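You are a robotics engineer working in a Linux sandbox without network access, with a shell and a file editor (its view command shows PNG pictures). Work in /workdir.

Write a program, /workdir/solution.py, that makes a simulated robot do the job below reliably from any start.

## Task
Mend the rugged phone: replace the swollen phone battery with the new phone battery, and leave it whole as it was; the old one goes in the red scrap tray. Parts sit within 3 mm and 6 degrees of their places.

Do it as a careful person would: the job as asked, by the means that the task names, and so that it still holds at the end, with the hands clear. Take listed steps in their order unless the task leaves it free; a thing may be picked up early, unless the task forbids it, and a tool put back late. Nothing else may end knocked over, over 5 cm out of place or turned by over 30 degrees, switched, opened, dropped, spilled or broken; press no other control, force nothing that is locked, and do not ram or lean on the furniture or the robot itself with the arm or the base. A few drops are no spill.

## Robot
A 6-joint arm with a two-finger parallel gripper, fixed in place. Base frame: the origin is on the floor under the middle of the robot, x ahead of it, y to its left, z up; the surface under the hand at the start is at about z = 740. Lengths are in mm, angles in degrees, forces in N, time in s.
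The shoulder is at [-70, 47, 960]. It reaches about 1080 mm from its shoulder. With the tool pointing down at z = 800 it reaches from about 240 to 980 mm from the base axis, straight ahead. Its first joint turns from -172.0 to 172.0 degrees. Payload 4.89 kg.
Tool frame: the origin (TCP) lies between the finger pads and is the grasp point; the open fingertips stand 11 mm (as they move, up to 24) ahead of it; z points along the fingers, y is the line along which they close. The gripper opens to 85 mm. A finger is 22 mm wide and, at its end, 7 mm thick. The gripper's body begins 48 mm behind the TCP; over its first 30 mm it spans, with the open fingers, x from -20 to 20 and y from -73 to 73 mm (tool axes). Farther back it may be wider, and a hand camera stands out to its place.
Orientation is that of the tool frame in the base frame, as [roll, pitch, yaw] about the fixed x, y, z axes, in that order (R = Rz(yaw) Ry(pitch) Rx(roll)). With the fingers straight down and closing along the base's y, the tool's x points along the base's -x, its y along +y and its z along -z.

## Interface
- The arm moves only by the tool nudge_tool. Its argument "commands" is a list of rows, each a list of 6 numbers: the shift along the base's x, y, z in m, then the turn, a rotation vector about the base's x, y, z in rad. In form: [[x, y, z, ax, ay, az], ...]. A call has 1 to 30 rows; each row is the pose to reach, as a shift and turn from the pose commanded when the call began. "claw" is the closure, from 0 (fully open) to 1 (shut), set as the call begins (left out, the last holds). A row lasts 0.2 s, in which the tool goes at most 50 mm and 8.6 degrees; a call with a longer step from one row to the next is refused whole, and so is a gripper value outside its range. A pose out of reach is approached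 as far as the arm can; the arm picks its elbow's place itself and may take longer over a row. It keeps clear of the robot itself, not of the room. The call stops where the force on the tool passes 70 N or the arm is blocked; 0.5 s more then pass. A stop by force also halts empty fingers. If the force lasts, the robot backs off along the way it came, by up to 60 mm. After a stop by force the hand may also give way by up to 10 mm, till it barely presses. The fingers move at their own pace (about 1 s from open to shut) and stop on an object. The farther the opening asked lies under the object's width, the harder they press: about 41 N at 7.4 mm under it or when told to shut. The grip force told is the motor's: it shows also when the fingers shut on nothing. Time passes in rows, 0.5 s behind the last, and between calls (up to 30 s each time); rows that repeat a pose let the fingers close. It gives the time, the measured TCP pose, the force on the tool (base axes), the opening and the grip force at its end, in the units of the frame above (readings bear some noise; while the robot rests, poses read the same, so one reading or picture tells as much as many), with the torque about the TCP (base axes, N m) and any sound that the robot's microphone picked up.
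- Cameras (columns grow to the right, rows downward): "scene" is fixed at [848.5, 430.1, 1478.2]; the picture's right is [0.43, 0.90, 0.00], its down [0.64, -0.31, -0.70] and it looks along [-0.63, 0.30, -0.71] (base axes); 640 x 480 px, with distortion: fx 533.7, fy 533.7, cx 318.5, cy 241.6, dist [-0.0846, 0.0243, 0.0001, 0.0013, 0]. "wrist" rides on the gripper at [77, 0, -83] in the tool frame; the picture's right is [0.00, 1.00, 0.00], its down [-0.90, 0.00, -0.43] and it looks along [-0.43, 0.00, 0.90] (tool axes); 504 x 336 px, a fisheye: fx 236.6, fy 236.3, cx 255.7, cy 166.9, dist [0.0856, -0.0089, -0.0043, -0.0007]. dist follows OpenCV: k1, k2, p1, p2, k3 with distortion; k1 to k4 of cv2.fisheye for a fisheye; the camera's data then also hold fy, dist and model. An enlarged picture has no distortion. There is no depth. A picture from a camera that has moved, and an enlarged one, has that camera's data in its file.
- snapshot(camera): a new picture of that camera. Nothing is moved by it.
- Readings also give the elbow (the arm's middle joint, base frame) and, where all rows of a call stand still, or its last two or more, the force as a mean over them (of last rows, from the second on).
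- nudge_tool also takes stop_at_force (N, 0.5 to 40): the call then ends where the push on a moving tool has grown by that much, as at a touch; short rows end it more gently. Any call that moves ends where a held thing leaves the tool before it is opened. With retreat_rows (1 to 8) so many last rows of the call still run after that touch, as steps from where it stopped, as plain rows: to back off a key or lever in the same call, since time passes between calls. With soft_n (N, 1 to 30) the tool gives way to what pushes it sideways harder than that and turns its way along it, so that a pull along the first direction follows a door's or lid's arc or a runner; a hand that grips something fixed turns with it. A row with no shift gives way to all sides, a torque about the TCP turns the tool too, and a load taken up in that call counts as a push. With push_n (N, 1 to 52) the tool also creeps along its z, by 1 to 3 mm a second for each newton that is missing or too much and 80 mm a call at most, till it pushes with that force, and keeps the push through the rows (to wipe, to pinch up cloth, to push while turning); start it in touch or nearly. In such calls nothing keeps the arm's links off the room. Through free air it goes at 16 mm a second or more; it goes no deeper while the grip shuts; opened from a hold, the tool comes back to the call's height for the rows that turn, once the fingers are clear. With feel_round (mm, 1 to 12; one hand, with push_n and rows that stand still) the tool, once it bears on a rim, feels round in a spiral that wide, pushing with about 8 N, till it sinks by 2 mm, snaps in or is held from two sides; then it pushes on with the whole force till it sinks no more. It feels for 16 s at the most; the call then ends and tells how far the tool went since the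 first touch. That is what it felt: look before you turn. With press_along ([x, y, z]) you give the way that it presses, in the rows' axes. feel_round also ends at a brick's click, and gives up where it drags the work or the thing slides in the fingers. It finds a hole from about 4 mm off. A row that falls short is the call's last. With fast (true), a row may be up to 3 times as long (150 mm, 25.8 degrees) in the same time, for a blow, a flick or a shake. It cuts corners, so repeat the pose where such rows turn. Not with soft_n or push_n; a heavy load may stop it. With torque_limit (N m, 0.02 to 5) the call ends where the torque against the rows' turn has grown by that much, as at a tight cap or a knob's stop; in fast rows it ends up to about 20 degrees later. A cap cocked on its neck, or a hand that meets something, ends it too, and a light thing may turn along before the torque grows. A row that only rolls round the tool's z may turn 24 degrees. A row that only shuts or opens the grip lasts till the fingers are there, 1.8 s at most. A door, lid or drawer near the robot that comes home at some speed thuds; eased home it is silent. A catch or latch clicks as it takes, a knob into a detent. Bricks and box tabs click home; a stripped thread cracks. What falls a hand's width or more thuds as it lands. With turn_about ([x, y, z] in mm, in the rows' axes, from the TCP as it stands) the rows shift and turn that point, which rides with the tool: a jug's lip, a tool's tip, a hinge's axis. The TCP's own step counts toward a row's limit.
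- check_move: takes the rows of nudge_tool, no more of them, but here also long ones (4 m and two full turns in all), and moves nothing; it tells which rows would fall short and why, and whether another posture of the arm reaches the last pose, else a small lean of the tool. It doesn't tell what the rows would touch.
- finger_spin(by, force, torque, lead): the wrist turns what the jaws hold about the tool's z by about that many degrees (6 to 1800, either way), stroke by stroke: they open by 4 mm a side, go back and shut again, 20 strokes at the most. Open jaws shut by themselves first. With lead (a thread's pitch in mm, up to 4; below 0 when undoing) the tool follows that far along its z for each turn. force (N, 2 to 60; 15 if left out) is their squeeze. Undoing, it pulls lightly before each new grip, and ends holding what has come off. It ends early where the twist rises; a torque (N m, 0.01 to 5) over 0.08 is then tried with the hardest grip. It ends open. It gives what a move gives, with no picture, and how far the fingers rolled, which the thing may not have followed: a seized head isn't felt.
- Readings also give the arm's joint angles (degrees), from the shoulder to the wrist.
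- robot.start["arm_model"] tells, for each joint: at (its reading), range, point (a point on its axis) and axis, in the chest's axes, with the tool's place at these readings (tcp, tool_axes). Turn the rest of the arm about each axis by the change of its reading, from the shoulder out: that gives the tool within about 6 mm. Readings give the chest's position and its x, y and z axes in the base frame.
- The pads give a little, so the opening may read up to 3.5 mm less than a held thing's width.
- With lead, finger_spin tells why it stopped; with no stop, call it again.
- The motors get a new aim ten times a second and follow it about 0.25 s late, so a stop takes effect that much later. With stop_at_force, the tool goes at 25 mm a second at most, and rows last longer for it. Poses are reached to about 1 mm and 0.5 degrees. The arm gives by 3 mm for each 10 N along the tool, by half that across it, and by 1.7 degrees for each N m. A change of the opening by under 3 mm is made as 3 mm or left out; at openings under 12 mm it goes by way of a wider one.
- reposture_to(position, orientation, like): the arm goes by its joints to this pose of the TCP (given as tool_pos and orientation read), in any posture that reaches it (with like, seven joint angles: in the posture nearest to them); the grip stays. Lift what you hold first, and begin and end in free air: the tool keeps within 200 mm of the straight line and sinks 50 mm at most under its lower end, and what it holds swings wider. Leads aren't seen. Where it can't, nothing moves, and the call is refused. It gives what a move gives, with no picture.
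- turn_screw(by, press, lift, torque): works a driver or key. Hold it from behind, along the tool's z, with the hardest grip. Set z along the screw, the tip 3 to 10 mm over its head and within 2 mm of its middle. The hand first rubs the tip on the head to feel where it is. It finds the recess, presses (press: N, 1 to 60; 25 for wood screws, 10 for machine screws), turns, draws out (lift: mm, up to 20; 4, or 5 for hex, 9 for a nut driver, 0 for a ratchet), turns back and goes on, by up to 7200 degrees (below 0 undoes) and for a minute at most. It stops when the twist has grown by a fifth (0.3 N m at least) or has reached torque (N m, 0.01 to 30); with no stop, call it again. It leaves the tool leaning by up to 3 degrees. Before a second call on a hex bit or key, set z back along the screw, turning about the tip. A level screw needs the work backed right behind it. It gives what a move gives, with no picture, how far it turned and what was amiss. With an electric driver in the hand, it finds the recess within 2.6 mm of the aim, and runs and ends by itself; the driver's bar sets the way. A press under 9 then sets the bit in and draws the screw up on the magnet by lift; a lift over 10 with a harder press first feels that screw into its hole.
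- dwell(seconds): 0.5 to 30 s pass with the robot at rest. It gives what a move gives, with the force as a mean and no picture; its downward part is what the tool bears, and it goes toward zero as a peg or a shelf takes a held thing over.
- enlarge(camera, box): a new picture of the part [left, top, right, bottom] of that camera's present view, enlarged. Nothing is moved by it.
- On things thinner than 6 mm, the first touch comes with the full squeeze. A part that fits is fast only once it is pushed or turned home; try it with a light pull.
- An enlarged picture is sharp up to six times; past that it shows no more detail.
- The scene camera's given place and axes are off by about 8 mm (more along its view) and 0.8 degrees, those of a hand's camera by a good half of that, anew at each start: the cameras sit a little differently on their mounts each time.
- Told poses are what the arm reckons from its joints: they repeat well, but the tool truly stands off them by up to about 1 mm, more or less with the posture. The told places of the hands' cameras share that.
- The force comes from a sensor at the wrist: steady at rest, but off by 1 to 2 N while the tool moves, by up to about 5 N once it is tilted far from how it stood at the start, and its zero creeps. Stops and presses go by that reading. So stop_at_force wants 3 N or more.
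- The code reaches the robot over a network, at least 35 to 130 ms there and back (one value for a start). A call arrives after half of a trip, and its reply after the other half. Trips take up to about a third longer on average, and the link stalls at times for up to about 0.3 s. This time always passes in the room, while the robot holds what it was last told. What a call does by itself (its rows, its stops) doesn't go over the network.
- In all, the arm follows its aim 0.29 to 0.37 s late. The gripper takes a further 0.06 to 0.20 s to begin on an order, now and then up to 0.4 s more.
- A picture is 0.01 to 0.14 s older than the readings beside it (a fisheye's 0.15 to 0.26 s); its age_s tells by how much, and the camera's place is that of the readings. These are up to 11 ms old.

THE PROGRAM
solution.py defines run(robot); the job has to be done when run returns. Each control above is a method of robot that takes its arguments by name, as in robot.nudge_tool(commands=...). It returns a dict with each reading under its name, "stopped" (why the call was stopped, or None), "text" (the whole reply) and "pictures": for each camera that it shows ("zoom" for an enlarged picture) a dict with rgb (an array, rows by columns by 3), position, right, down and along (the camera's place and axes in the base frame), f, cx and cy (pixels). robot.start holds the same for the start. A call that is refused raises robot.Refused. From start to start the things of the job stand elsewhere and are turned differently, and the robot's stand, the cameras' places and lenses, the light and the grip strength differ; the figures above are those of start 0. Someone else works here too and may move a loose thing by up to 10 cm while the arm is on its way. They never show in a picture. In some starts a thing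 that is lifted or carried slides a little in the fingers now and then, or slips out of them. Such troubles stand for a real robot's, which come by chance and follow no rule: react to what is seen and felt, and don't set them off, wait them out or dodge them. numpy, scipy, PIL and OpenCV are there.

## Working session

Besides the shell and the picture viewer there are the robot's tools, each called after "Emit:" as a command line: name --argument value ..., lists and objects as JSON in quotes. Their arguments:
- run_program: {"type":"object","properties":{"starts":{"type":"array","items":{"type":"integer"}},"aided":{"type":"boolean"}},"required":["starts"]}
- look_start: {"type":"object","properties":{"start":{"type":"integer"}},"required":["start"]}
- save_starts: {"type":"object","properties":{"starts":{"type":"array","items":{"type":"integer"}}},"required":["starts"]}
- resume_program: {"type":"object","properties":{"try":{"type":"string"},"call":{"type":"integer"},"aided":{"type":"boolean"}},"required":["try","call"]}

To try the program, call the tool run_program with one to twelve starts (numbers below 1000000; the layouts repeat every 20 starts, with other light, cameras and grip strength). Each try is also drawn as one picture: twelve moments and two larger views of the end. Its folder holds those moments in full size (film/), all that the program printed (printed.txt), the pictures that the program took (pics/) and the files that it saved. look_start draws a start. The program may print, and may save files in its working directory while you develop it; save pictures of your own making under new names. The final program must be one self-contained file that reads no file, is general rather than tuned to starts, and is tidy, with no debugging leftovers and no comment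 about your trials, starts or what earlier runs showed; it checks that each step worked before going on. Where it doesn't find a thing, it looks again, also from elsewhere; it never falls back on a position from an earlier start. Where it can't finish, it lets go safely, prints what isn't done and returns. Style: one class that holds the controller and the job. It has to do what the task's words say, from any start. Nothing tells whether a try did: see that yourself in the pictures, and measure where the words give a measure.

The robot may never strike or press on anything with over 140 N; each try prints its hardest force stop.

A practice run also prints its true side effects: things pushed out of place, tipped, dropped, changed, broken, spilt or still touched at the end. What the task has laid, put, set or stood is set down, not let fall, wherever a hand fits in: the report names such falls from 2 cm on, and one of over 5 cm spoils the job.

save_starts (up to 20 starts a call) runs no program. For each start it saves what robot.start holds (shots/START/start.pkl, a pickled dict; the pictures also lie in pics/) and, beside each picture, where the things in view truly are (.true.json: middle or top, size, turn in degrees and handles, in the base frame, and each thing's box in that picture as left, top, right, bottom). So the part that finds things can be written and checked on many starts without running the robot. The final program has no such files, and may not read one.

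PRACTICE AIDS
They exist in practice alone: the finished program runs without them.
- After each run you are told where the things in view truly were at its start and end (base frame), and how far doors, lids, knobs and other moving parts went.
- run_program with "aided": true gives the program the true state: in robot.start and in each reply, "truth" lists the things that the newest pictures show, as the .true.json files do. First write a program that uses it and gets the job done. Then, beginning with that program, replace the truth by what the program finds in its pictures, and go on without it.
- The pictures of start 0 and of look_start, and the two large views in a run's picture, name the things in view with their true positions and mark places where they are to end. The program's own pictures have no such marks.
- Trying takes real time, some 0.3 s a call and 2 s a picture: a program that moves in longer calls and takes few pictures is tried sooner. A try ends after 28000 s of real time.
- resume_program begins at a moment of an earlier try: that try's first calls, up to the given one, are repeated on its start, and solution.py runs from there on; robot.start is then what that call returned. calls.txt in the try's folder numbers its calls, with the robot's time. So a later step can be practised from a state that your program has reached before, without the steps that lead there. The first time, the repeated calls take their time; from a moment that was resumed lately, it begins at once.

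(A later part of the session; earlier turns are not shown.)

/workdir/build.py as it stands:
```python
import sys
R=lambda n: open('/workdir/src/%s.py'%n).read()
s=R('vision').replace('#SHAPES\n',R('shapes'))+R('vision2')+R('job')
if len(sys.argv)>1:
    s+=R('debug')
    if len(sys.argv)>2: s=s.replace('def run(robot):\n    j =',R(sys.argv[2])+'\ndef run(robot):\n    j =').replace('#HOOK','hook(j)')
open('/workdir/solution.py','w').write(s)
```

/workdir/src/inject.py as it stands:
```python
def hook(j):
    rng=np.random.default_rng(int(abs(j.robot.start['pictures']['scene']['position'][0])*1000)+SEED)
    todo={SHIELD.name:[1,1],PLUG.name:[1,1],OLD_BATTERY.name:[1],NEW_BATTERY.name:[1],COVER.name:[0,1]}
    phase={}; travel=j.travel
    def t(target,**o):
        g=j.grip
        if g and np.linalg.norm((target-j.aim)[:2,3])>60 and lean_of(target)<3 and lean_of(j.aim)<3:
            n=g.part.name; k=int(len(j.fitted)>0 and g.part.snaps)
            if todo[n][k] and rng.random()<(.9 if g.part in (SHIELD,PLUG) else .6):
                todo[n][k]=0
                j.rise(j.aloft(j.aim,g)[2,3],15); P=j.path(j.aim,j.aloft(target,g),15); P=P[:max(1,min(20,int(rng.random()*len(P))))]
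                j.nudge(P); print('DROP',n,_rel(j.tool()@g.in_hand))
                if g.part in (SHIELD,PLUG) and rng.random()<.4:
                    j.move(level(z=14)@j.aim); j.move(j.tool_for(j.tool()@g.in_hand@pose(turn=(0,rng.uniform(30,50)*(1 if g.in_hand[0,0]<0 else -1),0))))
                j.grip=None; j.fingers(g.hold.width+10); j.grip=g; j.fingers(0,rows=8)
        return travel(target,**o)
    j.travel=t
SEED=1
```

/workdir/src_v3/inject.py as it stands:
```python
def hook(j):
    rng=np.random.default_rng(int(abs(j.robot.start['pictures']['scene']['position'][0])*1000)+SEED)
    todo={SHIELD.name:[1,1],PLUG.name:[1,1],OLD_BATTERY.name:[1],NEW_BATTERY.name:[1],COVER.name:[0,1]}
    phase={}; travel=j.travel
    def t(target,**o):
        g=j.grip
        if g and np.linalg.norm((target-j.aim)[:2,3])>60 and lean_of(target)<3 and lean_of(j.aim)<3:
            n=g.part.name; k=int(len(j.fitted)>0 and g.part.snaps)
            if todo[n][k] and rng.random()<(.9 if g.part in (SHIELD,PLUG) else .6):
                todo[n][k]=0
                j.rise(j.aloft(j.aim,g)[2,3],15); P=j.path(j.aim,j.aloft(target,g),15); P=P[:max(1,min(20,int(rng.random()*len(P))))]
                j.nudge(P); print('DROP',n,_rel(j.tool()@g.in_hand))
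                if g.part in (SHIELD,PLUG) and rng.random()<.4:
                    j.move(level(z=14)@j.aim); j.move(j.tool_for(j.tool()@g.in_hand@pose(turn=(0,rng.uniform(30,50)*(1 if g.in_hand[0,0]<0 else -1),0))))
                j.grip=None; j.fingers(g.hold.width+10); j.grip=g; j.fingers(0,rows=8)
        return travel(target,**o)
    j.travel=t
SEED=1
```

```bash
cd /workdir && for s in 137 120 124; do echo == $s; grep -n -B14 -A25 "Trying again" runs/023_start$s/log.txt | grep -v "fit " | cut -c1-260; done
```

```text
== 137
564-  SPOTS [[0.0, -148.0], [-60.0, -148.0], [60.0, -148.0]]
565-  > observe back cover
566-  > measure back cover
567-    #232 t349 [10.02, -259.41, 86.9, 0.3, 0.3, -0.2] err [-0.2, 0.4, 0.4] F [-0.7, 1.0, 1.3] op 85.1 0.0 j6 40.1  
570-  MEASURE back cover [0.04, -260.05, -22.0, 0.0, 0.0, 0.03]
571-  > pick
572-    #234 t351 [0.12, -259.94, 57.9, 0.2, 0.4, -0.2] err [0.1, 0.1, -0.1] F [-0.3, 0.1, 1.2] op 44.5 0.1 j6 40.8  
573-    #235 t353 [0.22, -260.14, 33.5, 0.2, 0.4, -0.2] err [0.2, -0.1, -0.6] F [0.4, 0.6, 1.5] op 44.5 0.0 j6 40.8  
574-    #236 t354 [0.22, -260.14, 33.5, 0.2, 0.4, -0.2] err [0.2, -0.1, -0.6] F [0.4, 0.8, 1.3] op 44.5 0.0 j6 40.8  
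575-    #237 t356 [0.22, -260.04, 18.0, 0.2, 0.4, -0.2] err [0.2, 0.0, -0.1] F [0.1, 0.6, 1.1] op 44.5 0.0 j6 40.8  
576-    #238 t359 [0.22, -260.04, 18.0, 0.2, 0.4, -0.2] err [0.2, 0.0, -0.1] F [0.0, 0.6, 1.2] op 0.0 27.6 j6 40.8  
577-    #239 t361 [0.22, -260.04, 18.0, 0.2, 0.4, -0.2] err [0.2, 0.0, -0.1] F [0.0, 0.6, 1.3] op 43.7 0.0 j6 40.8  
578:Trying again: the fingers didn't close on the back cover.
579-  > free_spots back cover
580-    #240 t362 [-0.07, -260.34, 58.1, 0.2, 0.3, -0.2] err [-0.1, -0.3, 0.1] F [0.2, 0.7, 0.2] op 43.7 0.1 j6 40.8  
581-    #241 t364 [20.05, -179.77, 237.8, 0.2, 0.3, -0.2] err [0.0, 0.2, -0.2] F [0.0, 0.0, 0.3] op 85.1 0.1 j6 45.5  
582-  SPOTS [[0.0, -158.0], [-60.0, -158.0], [60.0, -158.0]]
583-  > observe back cover
584-  > measure back cover
585-    #243 t367 [9.82, -259.61, 86.7, 0.2, 0.3, -0.2] err [-0.2, 0.4, 0.2] F [-0.5, 1.0, 0.8] op 85.1 0.0 j6 40.1  
588-  MEASURE back cover None
589-    #245 t369 [20.52, -260.07, 208.1, 0.2, 0.4, -0.2] err [0.5, -0.0, 0.1] F [-0.4, 0.2, 0.7] op 85.1 0.0 j6 39.4  
590-  > recognise back cover
597-  > measure back cover
598-    #248 t372 [50.53, -320.67, 86.0, 0.2, 0.4, -0.2] err [-0.0, 0.5, -0.5] F [-0.2, 1.3, 0.8] op 85.1 0.0 j6 31.8  
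601-  MEASURE back cover [40.4, -320.6, -22.0, 0.0, 0.0, -0.25]
602-  > pick
603-    #250 t373 [40.43, -320.1, 57.9, 0.2, 0.3, -0.2] err [0.0, 0.5, -0.1] F [0.2, 1.0, 1.2] op 44.0 0.1 j6 32.5  
== 120
275-    #127 t180 [-247.61, 6.88, 58.3, -0.1, -0.0, 49.89] err [-0.1, -0.4, 0.3] F [-0.1, 0.6, 0.8] op 85.1 0.1 j6 29.0  
276-    #128 t181 [-247.51, 6.98, 52.6, -0.1, 0.0, 49.79] err [-0.0, -0.3, -0.4] F [0.5, 0.3, 0.6] op 85.1 0.1 j6 29.1  
278-      likeness 5.03
280-  MEASURE new battery [-253.54, -1.04, -22.0, 0.0, 0.0, 50.21]
281-  > pick
282-    #130 t182 [-247.61, 6.98, 57.9, -0.1, 0.0, 49.79] err [-0.1, -0.3, -0.1] F [0.5, 0.1, -0.2] op 85.1 0.0 j6 29.1  
283-    #131 t184 [-253.21, -1.32, 58.4, -0.1, 0.0, 50.29] err [0.3, -0.3, 0.4] F [0.5, 0.3, 0.6] op 55.2 0.0 j6 28.9  
284-    #132 t185 [-253.31, -0.82, 15.0, -0.1, 0.0, 50.29] err [0.2, 0.2, 0.2] F [1.0, 0.3, 0.5] op 55.2 0.0 j6 28.9  
285-    #133 t186 [-253.31, -0.92, 15.1, -0.1, 0.0, 50.29] err [0.2, 0.1, 0.3] F [0.4, 0.3, 0.4] op 55.2 0.1 j6 28.9  
286-    #134 t188 [-253.31, -1.42, 1.3, -0.1, 0.0, 50.29] err [0.2, -0.4, 0.2] F [0.6, -0.4, 0.8] op 55.2 0.0 j6 28.9  
287-    #135 t191 [-253.31, -1.42, 1.5, -0.1, 0.0, 50.29] err [0.2, -0.4, 0.4] F [0.6, -0.1, 1.4] op 0.0 25.8 j6 28.9  
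288-    #136 t193 [-253.31, -1.22, 0.7, -0.1, 0.0, 50.29] err [0.2, -0.2, -0.4] F [0.7, -0.1, 0.7] op 54.8 0.1 j6 28.9  
289:Trying again: the fingers didn't close on the new battery.
290-  > free_spots new battery
291-    #137 t194 [-253.21, -1.52, 57.9, -0.1, 0.0, 50.29] err [0.3, -0.5, -0.1] F [0.3, 0.0, 0.7] op 54.8 0.1 j6 28.9  
292-    #138 t197 [20.07, -180.15, 238.1, 0.2, 0.1, -0.11] err [0.1, -0.2, 0.1] F [-0.4, 0.2, 0.1] op 84.7 0.1 j6 49.1  
293-  SPOTS [[58.0, -114.0], [112.0, -142.0], [164.0, -112.0]]
294-  > observe new battery
295-  > measure new battery
296-    #140 t200 [-247.91, 6.38, 58.0, -0.1, 0.1, 49.99] err [-0.8, -0.3, 0.0] F [0.0, -0.3, 1.1] op 84.7 0.1 j6 28.9  
297-    #141 t202 [-247.41, 6.28, 53.2, 0.1, 0.2, 49.89] err [-0.3, -0.4, 0.2] F [1.0, 0.2, 0.6] op 84.7 0.0 j6 28.8  
299-      likeness 0.73
301-  MEASURE new battery None
302-    #143 t203 [-247.61, 6.08, 58.4, 0.1, 0.2, 49.89] err [-0.5, -0.6, 0.4] F [0.3, 0.5, 0.7] op 84.7 0.1 j6 28.8  
303-    #144 t205 [-233.71, -0.93, 207.9, 0.2, 0.2, -0.31] err [-0.2, 0.1, -0.1] F [0.1, 0.5, 0.4] op 84.7 0.0 j6 77.8  
304-  > recognise new battery
311-      likeness 4.80
312-  > measure new battery
313-    #147 t208 [-270.52, -76.32, 58.2, 0.3, 0.0, 48.99] err [0.1, -0.8, 0.2] F [0.3, 0.2, 1.3] op 84.7 0.0 j6 30.3  
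314-    #148 t209 [-270.52, -76.02, 53.1, 0.2, -0.0, 48.99] err [0.1, -0.5, 0.1] F [0.7, 0.0, 0.3] op 84.7 0.2 j6 30.4  
== 124
585-  SPOTS [[-188.0, -236.0], [-188.0, -176.0], [-236.0, -274.0]]
586-  > observe back cover
587-  > measure back cover
588-    #235 t340 [10.01, -236.02, 86.5, 0.2, 0.4, -0.06] err [-0.2, -0.3, -0.0] F [0.0, 0.3, 0.2] op 85.2 0.0 j6 54.6  
591-  MEASURE back cover [0.03, -235.58, -22.0, 0.0, 0.0, 0.03]
592-  > pick
593-    #237 t342 [0.01, -235.83, 58.3, 0.2, 0.4, -0.06] err [-0.0, -0.2, 0.3] F [0.1, 0.3, 0.3] op 43.7 0.1 j6 55.7  
594-    #238 t343 [0.21, -235.92, 34.1, 0.2, 0.4, -0.06] err [0.2, -0.3, -0.0] F [0.0, 0.4, 0.0] op 43.7 0.1 j6 55.7  
595-    #239 t344 [0.21, -235.92, 34.1, 0.2, 0.4, -0.06] err [0.2, -0.3, -0.0] F [0.0, 0.5, 0.4] op 43.7 0.0 j6 55.7  
596-    #240 t347 [0.21, -235.72, 18.2, 0.2, 0.4, -0.06] err [0.2, -0.1, 0.1] F [-0.3, 0.5, 0.0] op 43.7 0.0 j6 55.7  
597-    #241 t349 [0.21, -235.62, 18.2, 0.2, 0.4, -0.06] err [0.2, -0.0, 0.1] F [-0.3, 0.4, 0.2] op 0.0 23.9 j6 55.7  
598-    #242 t351 [0.21, -235.62, 18.3, 0.2, 0.4, -0.06] err [0.2, -0.0, 0.2] F [-0.1, 0.5, 0.1] op 44.4 0.0 j6 55.7  
599:Trying again: the fingers didn't close on the back cover.
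600-  > free_spots back cover
601-    #243 t352 [0.01, -236.03, 57.6, 0.3, 0.3, -0.06] err [-0.0, -0.4, -0.4] F [-0.1, 0.3, -0.3] op 44.4 0.0 j6 55.7  
602-    #244 t354 [20.17, -180.41, 237.9, 0.2, 0.4, -0.06] err [0.2, -0.4, -0.1] F [-0.4, 0.3, -0.4] op 85.2 0.1 j6 57.3  
603-    #246 t357 [-149.43, -180.13, 238.2, 0.2, 0.4, -0.06] err [0.6, -0.1, 0.2] F [0.4, 0.3, -0.1] op 85.2 0.1 j6 74.7  
604-  SPOTS [[-144.0, -132.0], [-178.0, -236.0], [-186.0, -176.0]]
605-  > observe back cover
606-  > measure back cover
607-    #248 t359 [10.31, -236.02, 86.2, 0.2, 0.4, -0.06] err [0.3, -0.4, -0.3] F [-0.4, 0.2, 0.4] op 85.2 0.0 j6 54.6  
610-  MEASURE back cover None
611-    #250 t362 [20.61, -236.11, 207.6, 0.2, 0.4, -0.06] err [0.6, -0.5, -0.4] F [-0.2, 0.3, -0.2] op 85.2 0.1 j6 53.6  
612-  > recognise back cover
619-  > measure back cover
620-    #253 t364 [57.37, -186.68, 86.1, 0.2, 0.3, -3.06] err [0.1, -0.2, -0.4] F [-0.1, 0.4, 0.1] op 85.2 0.0 j6 56.7  
623-  MEASURE back cover [46.88, -185.61, -22.0, 0.0, 0.0, -3.17]
624-  > pick
```

View /workdir/runs/023_start117/film.png

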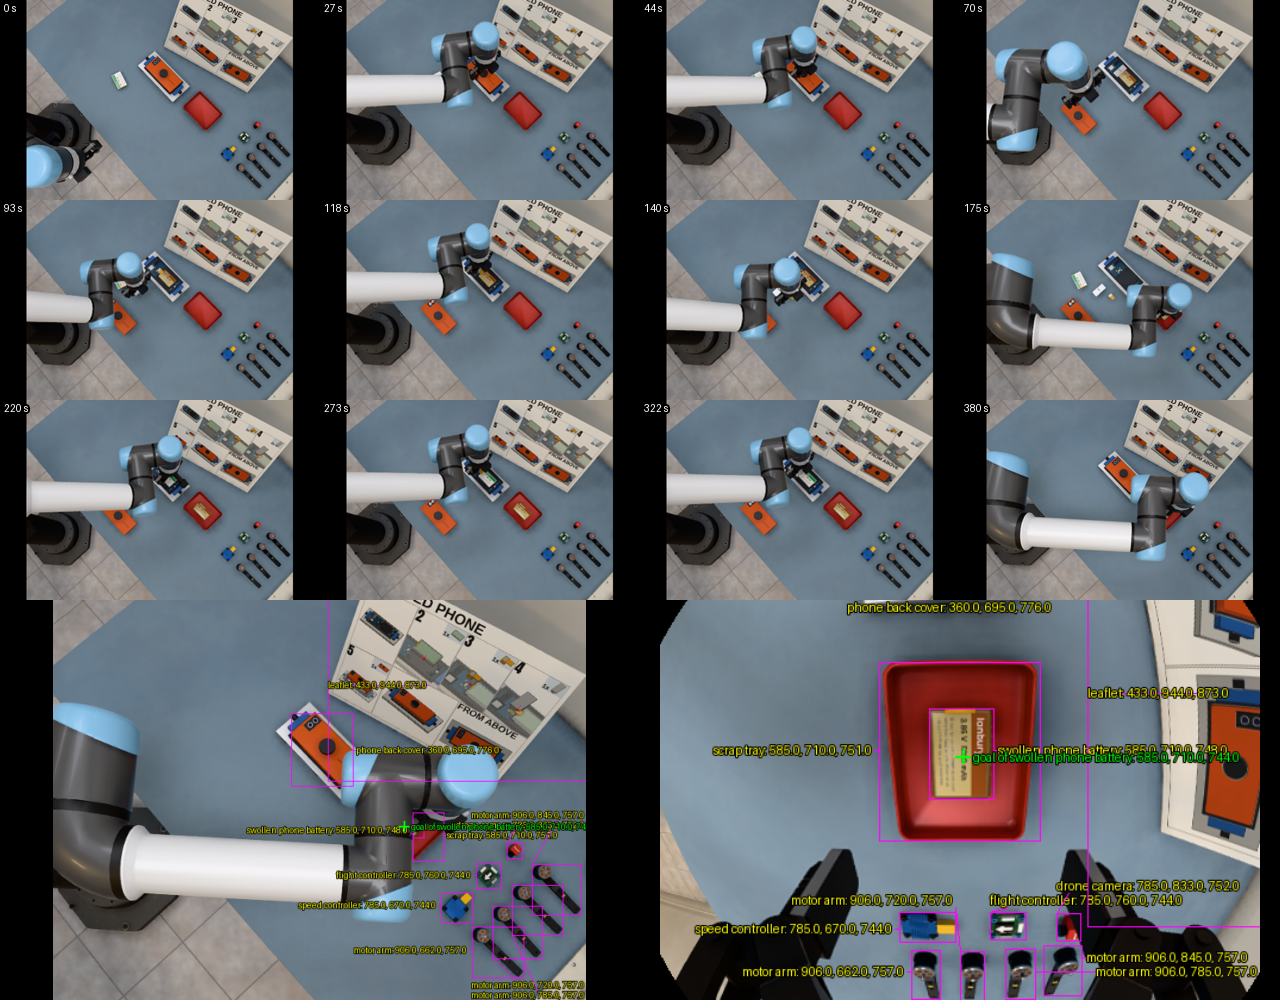

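```bash
cd /workdir && sed -i 's/^SEED=.*/SEED=2/' src/inject.py && python3 build.py d inject && cp -r src src_v4
```

```text
(no output)
```

Emit:
run_program --starts '[157,177,140,144,153,155,146,147]' --aided true

```text
start 157: the program ran to its end; ended at 1089 s after 526 calls; force stops 0; side effects: none; picture: runs/024_start157/film.png
truly, at the start (base frame, mm): new phone battery middle [241.0, 540.0, 744.0], turned 165.0 degrees; phone back cover middle [360.0, 695.0, 776.0], turned 0.0 degrees; red scrap tray top [585.0, 710.0, 744.0], turned 0.0 degrees
truly, at the end (base frame, mm): phone back cover middle [360.0, 695.0, 776.0], turned 0.0 degrees; swollen phone battery middle [586.0, 711.0, 748.0], turned 0.0 degrees; red scrap tray top [585.0, 710.0, 744.0], turned 0.0 degrees; scrap tray middle [585.0, 710.0, 751.0], turned 0.0 degrees; speed controller middle [785.0, 670.0, 744.0], turned 0.0 degrees; flight controller middle [785.0, 760.0, 744.0], turned 0.0 degrees; drone camera middle [785.0, 833.0, 752.0], turned 0.0 degrees; leaflet middle [433.0, 944.0, 873.0], turned 17.0 degrees; motor arm middle [906.0, 720.0, 757.0], turned 178.0 degrees; motor arm middle [906.0, 662.0, 757.0], turned -178.0 degrees; motor arm middle [906.0, 785.0, 757.0], turned -179.0 degrees; motor arm middle [906.0, 845.0, 757.0], turned 179.0 degrees
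DROP connector shield [-23.0, -93.14, 19.31, 0.2, -0.1, -0.2]
Trying again: the connector shield slipped out of the fingers.
Trying again: the fingers didn't close on the connector shield.
DROP battery connector [-29.19, -57.99, 19.3, 0.0, -0.1, -0.04]
Trying again: the battery connector slipped out of the fingers.
DROP swollen battery [95.49, 5.85, 19.1, -0.1, 0.1, 0.05]
Trying again: the swollen battery slipped out of the fingers.
DROP new battery [-78.62, -111.41, 18.87, -0.01, 0.04, -140.67]
Trying again: the new battery slipped out of the fingers.
DROP battery connector [-31.92, -95.07, 19.32, 0.0, -0.07, -0.25]
Trying again: the battery connector slipped out of the fingers.

start 177: the program ran to its end; ended at 1005 s after 478 calls; force stops 0; side effects: none; picture: runs/024_start177/film.png
truly, at the start (base frame, mm): new phone battery middle [242.0, 540.0, 744.0], turned 165.0 degrees; phone back cover middle [360.0, 695.0, 776.0], turned 0.0 degrees; red scrap tray top [585.0, 710.0, 744.0], turned 0.0 degrees
truly, at the end (base frame, mm): phone back cover middle [360.0, 695.0, 776.0], turned 0.0 degrees; swollen phone battery middle [585.0, 709.0, 748.0], turned 0.0 degrees; red scrap tray top [585.0, 710.0, 744.0], turned 0.0 degrees; scrap tray middle [585.0, 710.0, 751.0], turned 0.0 degrees; speed controller middle [785.0, 670.0, 744.0], turned 0.0 degrees; flight controller middle [785.0, 760.0, 744.0], turned 0.0 degrees; drone camera middle [785.0, 832.0, 752.0], turned 0.0 degrees; leaflet middle [433.0, 944.0, 873.0], turned 16.0 degrees; motor arm middle [906.0, 720.0, 757.0], turned 178.0 degrees; motor arm middle [906.0, 661.0, 757.0], turned -178.0 degrees; motor arm middle [906.0, 784.0, 757.0], turned -179.0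 degrees; motor arm middle [906.0, 845.0, 757.0], turned 179.0 degrees
DROP connector shield [-24.01, -107.36, 19.6, 0.0, 0.1, -0.1]
Trying again: the connector shield slipped out of the fingers.
DROP battery connector [6.37, -76.24, 19.3, 0.1, -0.0, -0.02]
Trying again: the battery connector slipped out of the fingers.
DROP swollen battery [124.0, 8.19, 18.9, -0.0, 0.0, 0.06]
Trying again: the swollen battery slipped out of the fingers.
DROP battery connector [22.58, -87.73, 19.21, 0.0, 0.06, 133.12]
Trying again: the battery connector slipped out of the fingers.

start 140: the program ran to its end; ended at 868 s after 468 calls; force stops 0; side effects: none; picture: runs/024_start140/film.png
truly, at the start (base frame, mm): new phone battery middle [57.0, 694.0, 744.0], turned 50.0 degrees; phone back cover middle [310.0, 695.0, 776.0], turned 0.0 degrees; red scrap tray top [535.0, 710.0, 744.0], turned 0.0 degrees
truly, at the end (base frame, mm): phone back cover middle [310.0, 695.0, 776.0], turned 0.0 degrees; swollen phone battery middle [535.0, 710.0, 748.0], turned 0.0 degrees; red scrap tray top [535.0, 710.0, 744.0], turned 0.0 degrees; scrap tray middle [535.0, 710.0, 751.0], turned 0.0 degrees; speed controller middle [735.0, 670.0, 744.0], turned 0.0 degrees; flight controller middle [735.0, 760.0, 744.0], turned 0.0 degrees; leaflet middle [441.0, 948.0, 873.0], turned -2.0 degrees; drone camera middle [735.0, 832.0, 752.0], turned 0.0 degrees; motor arm middle [856.0, 720.0, 757.0], turned 178.0 degrees; motor arm middle [856.0, 661.0, 757.0], turned -178.0 degrees; motor arm middle [856.0, 784.0, 757.0], turned -179.0 degrees; motor arm middle [856.0, 845.0, 757.0], turned 179.0 degrees
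DROP connector shield [-21.52, -39.75, 18.7, -0.0, -0.1, 0.05]
Trying again: the connector shield slipped out of the fingers.
Trying again: the fingers found no room beside the connector shield.
DROP swollen battery [124.42, 8.04, 18.7, -0.0, 0.0, -0.01]
Trying again: the swollen battery slipped out of the fingers.
DROP new battery [-224.57, -0.44, 19.28, -0.1, 0.03, 44.95]
Trying again: the new battery slipped out of the fingers.
DROP battery connector [-34.03, -99.02, 19.22, -0.1, -0.06, 0.09]
Trying again: the battery connector slipped out of the fingers.
DROP connector shield [22.75, -116.38, 19.07, 0.0, 0.06, 0.29]
Trying again: the connector shield slipped out of the fingers.

start 144: the program ran to its end; ended at 1133 s after 607 calls; force stops 0; side effects: none; picture: runs/024_start144/film.png
truly, at the start (base frame, mm): new phone battery middle [25.0, 783.0, 744.0], turned -123.0 degrees; phone back cover middle [210.0, 695.0, 776.0], turned 0.0 degrees; red scrap tray top [435.0, 710.0, 744.0], turned 0.0 degrees; scrap tray middle [435.0, 710.0, 751.0], turned 0.0 degrees; speed controller middle [635.0, 670.0, 744.0], turned 0.0 degrees
truly, at the end (base frame, mm): phone back cover middle [210.0, 695.0, 776.0], turned 0.0 degrees; swollen phone battery middle [434.0, 710.0, 748.0], turned 0.0 degrees; red scrap tray top [435.0, 710.0, 744.0], turned 0.0 degrees; scrap tray middle [435.0, 710.0, 751.0], turned 0.0 degrees; speed controller middle [635.0, 670.0, 744.0], turned 0.0 degrees; flight controller middle [635.0, 760.0, 744.0], turned 0.0 degrees; drone camera middle [635.0, 832.0, 752.0], turned 0.0 degrees; leaflet middle [318.0, 989.0, 873.0], turned 7.0 degrees; motor arm middle [756.0, 720.0, 757.0], turned 178.0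 degrees; motor arm middle [756.0, 661.0, 757.0], turned -178.0 degrees; motor arm middle [756.0, 785.0, 757.0], turned -179.0 degrees; motor arm middle [756.0, 845.0, 757.0], turned 179.0 degrees
DROP connector shield [-22.09, -39.77, 19.5, 0.1, -0.0, -0.12]
Trying again: the connector shield slipped out of the fingers.
Trying again: the fingers found no room beside the connector shield.
DROP battery connector [-24.89, -44.11, 19.4, -0.0, 0.0, 0.0]
Trying again: the battery connector slipped out of the fingers.
DROP battery connector [-19.62, -13.04, 19.63, 0.3, -0.37, -0.16]
Trying again: the battery connector slipped out of the fingers.
DROP connector shield [-35.81, -37.99, 18.78, 0.01, 0.08, -0.14]
Trying again: the connector shield slipped out of the fingers.
DROP back cover [-0.66, -132.35, 18.56, 0.0, 0.03, -0.04]
Trying again: the back cover slipped out of the fingers.

start 153: the program ran to its end; ended at 1190 s after 621 calls; force stops 0; side effects: none; picture: runs/024_start153/film.png
truly, at the start (base frame, mm): new phone battery middle [149.0, 565.0, 744.0], turned 28.0 degrees; phone back cover middle [360.0, 595.0, 776.0], turned 0.0 degrees; red scrap tray top [585.0, 610.0, 744.0], turned 0.0 degrees
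truly, at the end (base frame, mm): phone back cover middle [360.0, 595.0, 776.0], turned 0.0 degrees; swollen phone battery middle [585.0, 610.0, 748.0], turned 180.0 degrees; red scrap tray top [585.0, 610.0, 744.0], turned 0.0 degrees; scrap tray middle [585.0, 610.0, 751.0], turned 0.0 degrees; speed controller middle [785.0, 570.0, 744.0], turned 0.0 degrees; flight controller middle [785.0, 660.0, 744.0], turned 0.0 degrees; drone camera middle [785.0, 732.0, 752.0], turned 0.0 degrees; motor arm middle [906.0, 620.0, 757.0], turned 178.0 degrees; motor arm middle [906.0, 561.0, 757.0], turned -178.0 degrees; motor arm middle [906.0, 684.0, 757.0], turned -179.0 degrees; motor arm middle [906.0, 745.0, 757.0], turned 179.0 degrees; leaflet middle [290.0, 869.0, 873.0], turned 15.0 degrees
DROP connector shield [-21.55, -26.43, 19.7, 0.0, 0.0, 0.04]
Trying again: the connector shield slipped out of the fingers.
Trying again: the fingers didn't close on the connector shield.
DROP battery connector [-58.59, -63.22, 19.0, 0.1, -0.0, -0.03]
Trying again: the battery connector slipped out of the fingers.
DROP swollen battery [37.09, 1.12, 19.6, 0.1, -0.0, 0.02]
Trying again: the swollen battery slipped out of the fingers.
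Trying again: the fingers found no room beside the battery connector.
Trying again: the fingers found no room beside the battery connector.
Trying again: the fingers found no room beside the battery connector.
Trying again: the fingers found no room beside the battery connector.
DROP connector shield [-36.49, -34.97, 19.14, 0.1, -0.09, 54.8]
Trying again: the connector shield slipped out of the fingers.
DROP back cover [-0.36, -190.1, 18.68, -0.1, 0.03, -0.01]
Trying again: the back cover slipped out of the fingers.

start 155: the program ran to its end; ended at 885 s after 493 calls; force stops 0; side effects: none; picture: runs/024_start155/film.png
truly, at the start (base frame, mm): new phone battery middle [73.0, 646.0, 744.0], turned 74.0 degrees; phone back cover middle [310.0, 645.0, 776.0], turned 0.0 degrees; red scrap tray top [535.0, 660.0, 744.0], turned 0.0 degrees
truly, at the end (base frame, mm): phone back cover middle [310.0, 645.0, 776.0], turned 0.0 degrees; swollen phone battery middle [535.0, 660.0, 748.0], turned 0.0 degrees; red scrap tray top [535.0, 660.0, 744.0], turned 0.0 degrees; scrap tray middle [535.0, 660.0, 751.0], turned 0.0 degrees; speed controller middle [735.0, 620.0, 744.0], turned 0.0 degrees; flight controller middle [735.0, 710.0, 744.0], turned 0.0 degrees; drone camera middle [735.0, 782.0, 752.0], turned 0.0 degrees; motor arm middle [856.0, 670.0, 757.0], turned 178.0 degrees; motor arm middle [856.0, 611.0, 757.0], turned -178.0 degrees; motor arm middle [856.0, 734.0, 757.0], turned -179.0 degrees; motor arm middle [856.0, 795.0, 757.0], turned 179.0 degrees; leaflet middle [209.0, 935.0, 873.0], turned 7.0 degrees
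DROP connector shield [-22.16, -40.16, 18.9, 0.0, 0.0, -0.12]
Trying again: the connector shield slipped out of the fingers.
DROP battery connector [-24.36, -13.91, 18.9, 0.1, -0.0, -0.07]
Trying again: the battery connector slipped out of the fingers.
DROP swollen battery [138.38, 8.78, 18.4, 0.0, 0.0, 0.01]
Trying again: the swollen battery slipped out of the fingers.
DROP battery connector [-14.86, -71.15, 18.92, -0.1, -0.07, 0.45]
Trying again: the battery connector slipped out of the fingers.
Trying again: the fingers found no room beside the battery connector.
Trying again: the fingers found no room beside the battery connector.
DROP connector shield [-27.69, -26.51, 18.29, -0.1, -0.03, 0.23]
Trying again: the connector shield slipped out of the fingers.

start 146: the program ran to its end; ended at 7771 s after 2601 calls; force stops 0; side effects: none; picture: runs/024_start146/film.png
truly, at the start (base frame, mm): new phone battery middle [416.0, 485.0, 744.0], turned -16.0 degrees; phone back cover middle [605.0, 308.0, 776.0], turned -45.0 degrees; red scrap tray top [774.0, 159.0, 744.0], turned -45.0 degrees
truly, at the end (base frame, mm): new phone battery middle [416.0, 485.0, 744.0], turned -16.0 degrees; battery connector middle [591.0, 321.0, 767.0], turned -45.0 degrees; connector shield middle [555.0, 187.0, 751.0], turned 135.0 degrees; phone back cover middle [437.0, 140.0, 753.0], turned -45.0 degrees; swollen phone battery middle [621.0, 291.0, 766.0], turned -45.0 degrees; red scrap tray top [774.0, 159.0, 744.0], turned -45.0 degrees; scrap tray middle [774.0, 159.0, 751.0], turned -45.0 degrees; leaflet middle [839.0, 517.0, 873.0], turned -42.0 degrees; speed controller middle [887.0, -11.0, 744.0], turned -45.0 degrees; flight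 controller middle [951.0, 53.0, 744.0], turned -45.0 degrees; drone camera middle [1002.0, 104.0, 752.0], turned -45.0 degrees
DROP connector shield [-25.09, -107.01, 19.2, 0.0, 0.0, -0.05]
Trying again: the connector shield slipped out of the fingers.
Trying again: the connector shield wasn't found.
Trying again: the connector shield wasn't found.
Trying again: the connector shield wasn't found.
Trying again: the connector shield wasn't found.
Trying again: the connector shield wasn't found.
Trying again: the connector shield wasn't found.
Trying again: the connector shield wasn't found.
Trying again: the connector shield wasn't found.
Trying again: the connector shield wasn't found.
Trying again: the connector shield wasn't found.
Trying again: the connector shield wasn't found.
Trying again: the connector shield wasn't found.
Trying again: the connector shield wasn't found.
Trying again: the connector shield wasn't found.
Stopped: a step kept failing. Not done: take off the connector shield; unplug the battery connector; put the swollen battery in the scrap tray; put in the new battery; plug in the battery connector; fit the connector shield; fit the back cover; see that the swollen battery is still in the tray.

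start 147: the program ran to its end; ended at 685 s after 395 calls; force stops 0; side effects: none; picture: runs/024_start147/film.png
truly, at the start (base frame, mm): new phone battery middle [591.0, 89.0, 744.0], turned -72.0 degrees; phone back cover middle [545.0, -210.0, 776.0], turned -90.0 degrees; red scrap tray top [560.0, -435.0, 744.0], turned -90.0 degrees; leaflet middle [786.0, -220.0, 873.0], turned -88.0 degrees; scrap tray middle [560.0, -435.0, 751.0], turned -90.0 degrees
truly, at the end (base frame, mm): phone back cover middle [545.0, -210.0, 776.0], turned -90.0 degrees; swollen phone battery middle [561.0, -436.0, 748.0], turned -90.0 degrees; red scrap tray top [560.0, -435.0, 744.0], turned -90.0 degrees; scrap tray middle [560.0, -435.0, 751.0], turned -90.0 degrees; speed controller middle [520.0, -635.0, 744.0], turned -90.0 degrees; flight controller middle [610.0, -635.0, 744.0], turned -90.0 degrees; drone camera middle [683.0, -635.0, 752.0], turned -90.0 degrees; motor arm middle [570.0, -756.0, 757.0], turned 88.0 degrees; motor arm middle [512.0, -756.0, 757.0], turned 92.0 degrees; leaflet middle [786.0, -220.0, 873.0], turned -88.0 degrees; motor arm middle [635.0, -756.0, 757.0], turned 91.0 degrees; motor arm middle [695.0, -756.0, 757.0], turned 89.0 degrees
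DROP connector shield [5.43, -53.31, 19.4, -0.0, 0.0, -0.04]
Trying again: the connector shield slipped out of the fingers.
DROP swollen battery [109.72, 6.83, 19.2, 0.0, 0.0, 0.0]
Trying again: the swollen battery slipped out of the fingers.
DROP battery connector [-31.79, -87.23, 18.93, -0.1, -0.07, 0.48]
Trying again: the battery connector slipped out of the fingers.
DROP connector shield [-51.12, -40.2, 18.29, 0.1, 0.18, 63.47]
Trying again: the connector shield slipped out of the fingers.
DROP back cover [4.42, -103.05, 19.2, -0.1, 0.13, -0.02]
Trying again: the back cover slipped out of the fingers.
```

```bash
cd /workdir && grep -n "DROP" -A140 runs/024_start146/log.txt | cut -c1-200 | head -220; cat show.py
```

```text
126:DROP connector shield [-25.09, -107.01, 19.2, 0.0, 0.0, -0.05]
127-    #57 t86 [-27.37, -107.09, 58.6, -0.1, 0.1, -0.43] err [-0.3, -0.3, -0.1] F [-0.7, -0.2, -0.1] op 56.8 35.3 j6 59.5  
128-    #58 t88 [-9.48, -106.89, 53.2, -0.7, 43.4, -0.83] err [-0.0, 0.4, 0.4] F [-2.2, -0.5, -1.7] op 56.8 35.3 j6 35.4  
129-    #59 t90 [-8.63, -107.45, 53.2, -0.7, 43.4, -0.83] err [0.2, -0.6, 0.4] F [-2.3, -0.1, -1.7] op 67.2 0.1 j6 35.3  
130-    #60 t96 [-8.99, -107.24, 53.1, -0.7, 43.4, -0.83] err [0.1, -0.2, 0.3] F [-2.5, 0.2, -2.0] op 64.8 0.0 j6 35.3  
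131-    #61 t96 [-8.99, -107.24, 53.1, -0.7, 43.4, -0.83] err [0.1, -0.2, 0.3] F [-2.5, 0.2, -2.0] op 64.8 0.0 j6 35.3  
132-Trying again: the connector shield slipped out of the fingers.
133-  > free_spots connector shield
134-    #62 t97 [-8.99, -107.38, 59.5, -0.7, 43.4, -0.83] err [-0.0, -0.3, 0.4] F [-1.7, -0.5, -2.1] op 64.8 0.0 j6 35.3  
135-    #63 t99 [20.25, -180.65, 238.7, -0.1, 0.0, -0.23] err [-0.3, -0.6, 0.7] F [-0.4, 0.4, -0.1] op 85.2 0.0 j6 49.3  
136-  SPOTS [[54.0, -120.0], [-130.0, -120.0], [-130.0, -182.0]]
137-  > observe connector shield
138-  > survey connector shield
139-    #65 t101 [26.93, -107.54, 112.9, -0.2, 0.0, -0.23] err [-0.1, -0.2, -0.1] F [-0.6, -0.1, 1.0] op 85.2 0.0 j6 54.2  
140-    #67 t103 [27.09, -217.64, 113.1, -0.1, 0.0, -0.23] err [-0.0, -0.4, 0.1] F [-0.5, 0.6, -0.1] op 85.2 0.0 j6 45.3  
141-    #69 t105 [-73.54, -106.99, 113.2, -0.2, 0.0, -0.23] err [-0.0, 0.5, 0.2] F [-0.6, 0.0, 0.5] op 85.2 0.0 j6 64.0  
142-      fallen 24s [16, 17, 18]
143-      fit connector shield hull pic [16, 17, 18] 10 score 0.86 [-5.46, -112.72, -10.16, 179.87, 0.07, 158.67]
144-  SURVEY connector shield [-5.46, -112.72, -10.16, 179.87, 0.07, 158.67]
145-  > plan_transfer connector shield
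146-  > can_reach
147-  REACH True
148-  PLAN 3s connector shield axis 1 grasp [-13.8, -109.49, 0.63, -0.23, 55.0, 158.48] room 2.1 goal [37.52, -120.0, 0.59, 0.0, -33.1, -0.0] part [48.0, -120.0, -8.7, -180.0, -88.04, -0.0]
149-  > pick
150-    #72 t136 [-28.93, -108.79, 71.8, -0.5, 40.6, 117.07] err [0.3, -0.1, 0.4] F [-1.6, -0.7, 1.0] op 66.4 0.2 j6 -37.5  
151-    #73 t138 [-14.15, -109.71, 56.6, -0.6, 55.0, 157.87] err [-0.4, 0.1, -0.2] F [1.2, 0.7, 1.2] op 66.4 0.1 j6 -71.3  
152-    #74 t140 [-14.15, -109.57, 16.1, -0.6, 55.0, 158.27] err [-0.3, 0.2, 0.0] F [2.0, 0.3, 1.0] op 66.4 0.1 j6 -71.9  
153-    #75 t141 [-14.15, -109.57, 16.2, -0.6, 55.0, 158.27] err [-0.3, 0.2, 0.1] F [2.0, 0.3, 1.2] op 66.4 0.0 j6 -71.9  
154-    #76 t143 [-14.15, -109.57, 1.2, -0.6, 55.0, 158.37] err [-0.3, 0.2, 0.6] F [1.3, 0.3, 1.8] op 66.4 0.1 j6 -71.9  
155-    #77 t146 [-14.22, -109.64, 1.2, -0.6, 55.0, 158.27] err [-0.4, 0.2, 0.6] F [1.2, 0.3, 1.8] op 56.8 34.9 j6 -71.9  
156-    #78 t147 [-14.15, -109.99, 10.8, -0.6, 55.0, 158.37] err [-0.6, -0.1, 0.2] F [1.6, 0.4, 0.0] op 56.8 34.8 j6 -71.8  
157-  > set_down
158-    #79 t149 [-14.29, -109.85, 42.4, -0.6, 55.0, 158.27] err [-0.6, 0.1, -0.0] F [1.8, -0.2, 0.3] op 56.8 35.1 j6 -71.8  
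159-    #80 t153 [19.43, -116.31, 42.4, -0.1, -2.0, 55.97] err [0.3, -0.4, 0.3] F [-0.4, 0.2, 0.0] op 56.8 35.0 j6 -1.9  
160-    #81 t157 [37.25, -119.99, 42.5, 0.1, -33.1, -0.33] err [0.2, -0.2, 0.5] F [1.3, 0.9, 1.0] op 56.8 35.2 j6 61.7  
161-    #82 t159 [37.25, -119.99, 11.1, 0.1, -33.1, -0.33] err [0.2, -0.2, 0.1] F [1.7, 0.5, 1.7] op 56.8 34.5 j6 61.7  
162-    #83 t162 [37.39, -119.85, 0.3, 0.1, -33.1, -0.33] err [0.0, 0.0, 0.0] F [1.3, 0.5, 1.9] op 56.8 35.4 j6 61.7 stopped in row 11: the force on the tool changed by as much as was asked; the comma
163-  > release
164-    #84 t163 [37.39, -119.85, 0.3, 0.1, -33.1, -0.33] err [0.0, 0.0, 0.0] F [1.6, 0.2, 0.9] op 64.8 0.0 j6 61.7  
165-    #85 t165 [37.25, -120.13, 16.7, 0.1, -33.1, -0.33] err [-0.3, -0.1, -0.6] F [1.6, 0.5, 0.1] op 64.8 0.1 j6 61.7  
166-  > observe connector shield
167-  > survey connector shield
168-    #86 t166 [36.9, -120.2, 59.8, 0.1, -33.1, -0.33] err [-0.6, 0.1, -0.3] F [1.4, 0.7, 0.0] op 64.8 0.1 j6 61.7  
169-    #87 t168 [100.04, -120.45, 113.0, -0.1, -0.1, -0.03] err [-0.7, -0.1, 0.0] F [-1.0, -0.1, -0.1] op 84.8 0.0 j6 47.0  
170-    #89 t170 [100.13, -230.19, 113.1, -0.1, -0.1, -0.03] err [-0.4, 0.0, 0.1] F [-0.2, -0.2, 0.0] op 84.8 0.0 j6 37.4  
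171-    #91 t172 [-0.15, -120.33, 112.9, -0.1, -0.1, -0.03] err [-0.7, 0.1, -0.1] F [-0.7, -0.1, 0.7] op 84.8 0.0 j6 55.7  
172-      fallen 22s [19, 20, 21]
173-      fit connector shield hull pic [19, 20, 21] 10 score 0.28 [47.66, -119.56, -16.53, 1.08, 61.5, 1.03]
174-  SURVEY connector shield None
175-  > survey connector shield
176-    #93 t196 [100.4, -120.38, 113.1, -0.1, -0.1, -0.03] err [-0.4, -0.3, 0.1] F [-0.9, -0.4, 0.1] op 84.8 0.2 j6 47.0  
177-    #95 t198 [99.85, -230.19, 112.7, -0.1, -0.1, -0.03] err [-0.6, 0.2, -0.3] F [-0.2, 0.0, 0.4] op 84.8 0.1 j6 37.4  
178-    #97 t200 [0.2, -119.83, 113.0, -0.1, -0.1, -0.03] err [-0.1, 0.2, 0.0] F [-1.2, -0.1, -0.1] op 84.8 0.0 j6 55.7  
179-      fallen 22s [22, 23, 24]
180-      fit connector shield hull pic [22, 23, 24] 10 score 0.35 [42.62, -119.33, -13.95, 3.79, 82.9, 4.06]
181-  SURVEY connector shield None
182-    #99 t223 [68.22, -120.57, 208.1, -0.1, -0.1, -0.03] err [-0.6, -0.3, 0.1] F [-1.0, 0.8, -0.3] op 84.8 0.1 j6 49.6  
183-  > recognise connector shield
184-      fit connector shield marks pic [25] 10 score 0.82 [99.19, 22.87, -23.44, 0.08, 0.06, -179.14]
185-      fit connector shield marks pic [25] 10 score 0.51 [31.28, 0.45, -19.88, -0.03, -0.03, 95.78]
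186-      fit connector shield marks pic [25] 10 score 0.54 [33.19, 32.5, -20.31, -0.0, -0.04, 90.17]
187-      fit connector shield marks pic [25] 10 score 0.52 [38.66, -27.37, -23.25, -0.01, -0.02, -84.89]
188-      fit connector shield marks pic [25] 10 score 0.75 [98.83, -23.37, -22.53, -0.02, -0.02, 179.32]
189-      fit connector shield marks pic [26] 10 score 0.57 [100.31, 24.43, -25.63, 0.29, 0.11, -178.49]
190-      likeness 0.27
191-      likeness 0.34
192-      fit connector shield marks pic [26] 10 score 0.60 [100.42, 24.59, -25.99, -0.45, -0.12, 1.42]
193-      fit connector shield marks pic [27] 10 score 0.55 [100.15, -21.86, -25.78, 0.07, 0.05, 178.45]
194-      likeness 0.37
195-      likeness 0.13
196-      fit connector shield marks pic [28] 10 score 0.50 [33.46, 31.93, -18.76, 0.03, -0.09, 90.05]
197-      likeness 0.18
198-      likeness 0.11
199-  > measure connector shield
200-  MEASURE connector shield None
201-    #104 t226 [19.36, 19.74, 207.9, -0.1, -0.1, -0.03] err [-0.6, 0.3, -0.1] F [-0.5, -0.8, -0.3] op 84.8 0.0 j6 61.4  
202-  > recognise connector shield
203-      fit connector shield marks pic [29] 10 score 0.60 [-97.83, 21.64, -15.32, -0.01, 0.01, 0.11]
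204-      fit connector shield marks pic [29] 10 score 0.55 [-96.2, -21.67, -17.75, 0.01, 0.01, 3.17]
205-      fit connector shield marks pic [29] 10 score 0.50 [-98.42, -0.59, -18.74, 0.01, -0.02, 180.0]
206-      fit connector shield marks pic [29] 10 score 0.73 [-86.05, -0.61, -19.69, -0.02, 0.0, 0.33]
207-      fit connector shield marks pic [29] 10 score 0.66 [101.18, 22.6, -25.3, -0.01, 0.14, 2.52]
208-      fit connector shield marks pic [30] 10 score 0.49 [-85.88, -0.23, -16.88, -0.03, 0.01, 0.02]
209-      likeness 0.42
210-      likeness 0.24
211-      fit connector shield marks pic [31] 10 score 0.26 [100.85, 22.37, -24.92, -0.01, 0.18, 3.84]
212-      likeness 0.32
213-      likeness 0.32
214-      fit connector shield marks pic [31] 10 score 0.28 [101.34, 22.22, -26.25, 0.03, -0.23, -176.6]
215-      fit connector shield marks pic [32] 10 score 0.61 [-96.18, 21.89, -7.95, -0.04, 0.07, -0.03]
216-      likeness 0.15
217-      likeness 0.28
218-      fit connector shield marks pic [32] 10 score 0.61 [-96.17, 21.88, -7.78, 0.08, -0.12, 179.95]
219-  > measure connector shield
220-  MEASURE connector shield None
221-    #109 t229 [-170.57, 19.7, 207.7, -0.1, -0.1, -0.03] err [-0.6, 0.2, -0.3] F [0.2, -0.2, 0.7] op 84.8 0.1 j6 77.9  
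222-  > recognise connector shield
223-      fit connector shield marks pic [33] 10 score 0.80 [-262.15, -14.73, -30.97, -0.01, 0.04, -61.18]
224-      fit connector shield marks pic [33] 10 score 0.75 [-247.8, -6.73, -26.35, 0.0, 0.03, -61.72]
225-      fit connector shield marks pic [33] 10 score 0.46 [-103.07, 21.69, -20.29, -0.01, -0.02, 173.74]
226-      fit connector shield marks pic [33] 10 score 0.47 [-102.6, -22.22, -21.68, 0.05, -0.03, -174.64]
227-      fit connector shield marks pic [33] 10 score 0.91 [-258.1, 3.02, -12.59, 0.01, 0.02, 118.74]
228-      fit connector shield marks pic [34] 10 score 0.80 [-256.73, 2.79, -16.25, 0.03, 0.02, 118.61]
229-      likeness 0.21
230-      likeness 0.22
231-      fit connector shield marks pic [34] 10 score 0.83 [-256.7, 2.79, -16.9, -0.05, -0.04, -61.4]
232-      fit connector shield marks pic [35] 10 score 0.78 [-263.36, -16.43, -42.74, 0.0, 0.07, -61.29]
233-      likeness 0.48
234-      likeness 0.32
235-      fit connector shield marks pic [36] 10 score 0.56 [-249.6, -8.53, -34.05, 0.02, 0.03, -61.27]
236-      likeness 0.61
237-      likeness 0.41
238-  > measure connector shield
239-  MEASURE connector shield None
240-    #114 t233 [210.14, 19.36, 208.0, -0.1, -0.1, -0.03] err [-0.4, -0.6, 0.0] F [-0.7, 0.6, -0.1] op 84.8 0.1 j6 48.2  
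241-  > recognise connector shield
242-      fit connector shield marks pic [37] 10 score 0.52 [95.08, -21.67, -17.35, -0.02, 0.01, -0.8]
243-      fit connector shield marks pic [37] 10 score 0.59 [99.61, 22.24, -18.4, 0.01, -0.01, -0.56]
244-      fit connector shield marks pic [37] 10 score 0.41 [97.2, -1.17, -18.77, -0.01, 0.01, -5.58]
245-      fit connector shield marks pic [37] 10 score 0.79 [85.56, -0.34, -15.87, -0.02, -0.08, 179.85]
246-      fit connector shield marks pic [37] 10 score 0.56 [69.07, -13.67, -20.14, -0.01, 0.01, -0.41]
247-      fit connector shield marks pic [38] 10 score 0.82 [85.0, -0.46, -16.77, -0.02, -0.1, -179.98]
248-      likeness 0.14
249-      likeness 0.10
250-      fit connector shield marks pic [39] 10 score 0.26 [98.76, 22.84, -19.65, -0.01, -0.02, -2.86]
251-      likeness 0.25
252-      likeness 0.32
253-      fit connector shield marks pic [39] 10 score 0.32 [98.78, 23.04, -20.78, 0.02, 0.03, 177.08]
254-      fit connector shield marks pic [40] 10 score 0.66 [68.67, -14.56, -23.38, -0.01, 0.03, -0.3]
255-      likeness 0.40
256-      likeness 0.26
257-  > measure connector shield
258-  MEASURE connector shield None
259-    #119 t237 [19.34, -169.97, 208.0, -0.1, -0.2, -0.03] err [-0.5, 0.5, 0.0] F [0.0, 1.1, 0.0] op 84.8 0.0 j6 50.2  
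260-  > recognise connector shield
261-      fit connector shield marks pic [41] 10 score 0.65 [41.46, -22.98, -28.05, 0.01, -0.21, -90.82]
262-      fit connector shield marks pic [41] 10 score 0.59 [34.23, 3.85, -20.71, -0.04, -0.04, 95.38]
263-      fit connector shield marks pic [41] 10 score 0.69 [12.34, -22.53, -29.34, -0.0, -0.21, -91.11]
264-      fit connector shield marks pic [41] 10 score 0.73 [-65.14, -228.34, -18.72, 0.0, -0.0, -179.98]
265-      fit connector shield marks pic [41] 10 score 0.70 [-84.15, -38.82, -23.3, 0.02, -0.03, -89.85]
266-      fit connector shield marks pic [42] 10 score 0.69 [-64.89, -227.18, -16.21, 0.0, -0.01, -179.98]
from vt import *
V,L=loadlog(sys.argv[1]); ims=[]
for n in map(int,sys.argv[2:]):
    es=[e for e in L if n in e['ns']]; r=None
    if es:
        e=max(es,key=lambda e:e['score'])
        for k,c in zip(e['ns'],e['cameras']): V[k].camera=c
        r=fit([V[k] for k in e['ns']],getattr(NAMED[e['name']],e['kind']),e['guess'],e['spread'],e['reach']); print(n,e['name'],r.score,p6(between(e['phone'],r.place)) if e['phone'] is not None else p6(r.place))
    im=draw(V[n],r,500); cv2.putText(im,str(n),(5,20),0,.7,(0,255,255),2); ims.append(im)
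sheet(ims,min(3,len(ims)))
```

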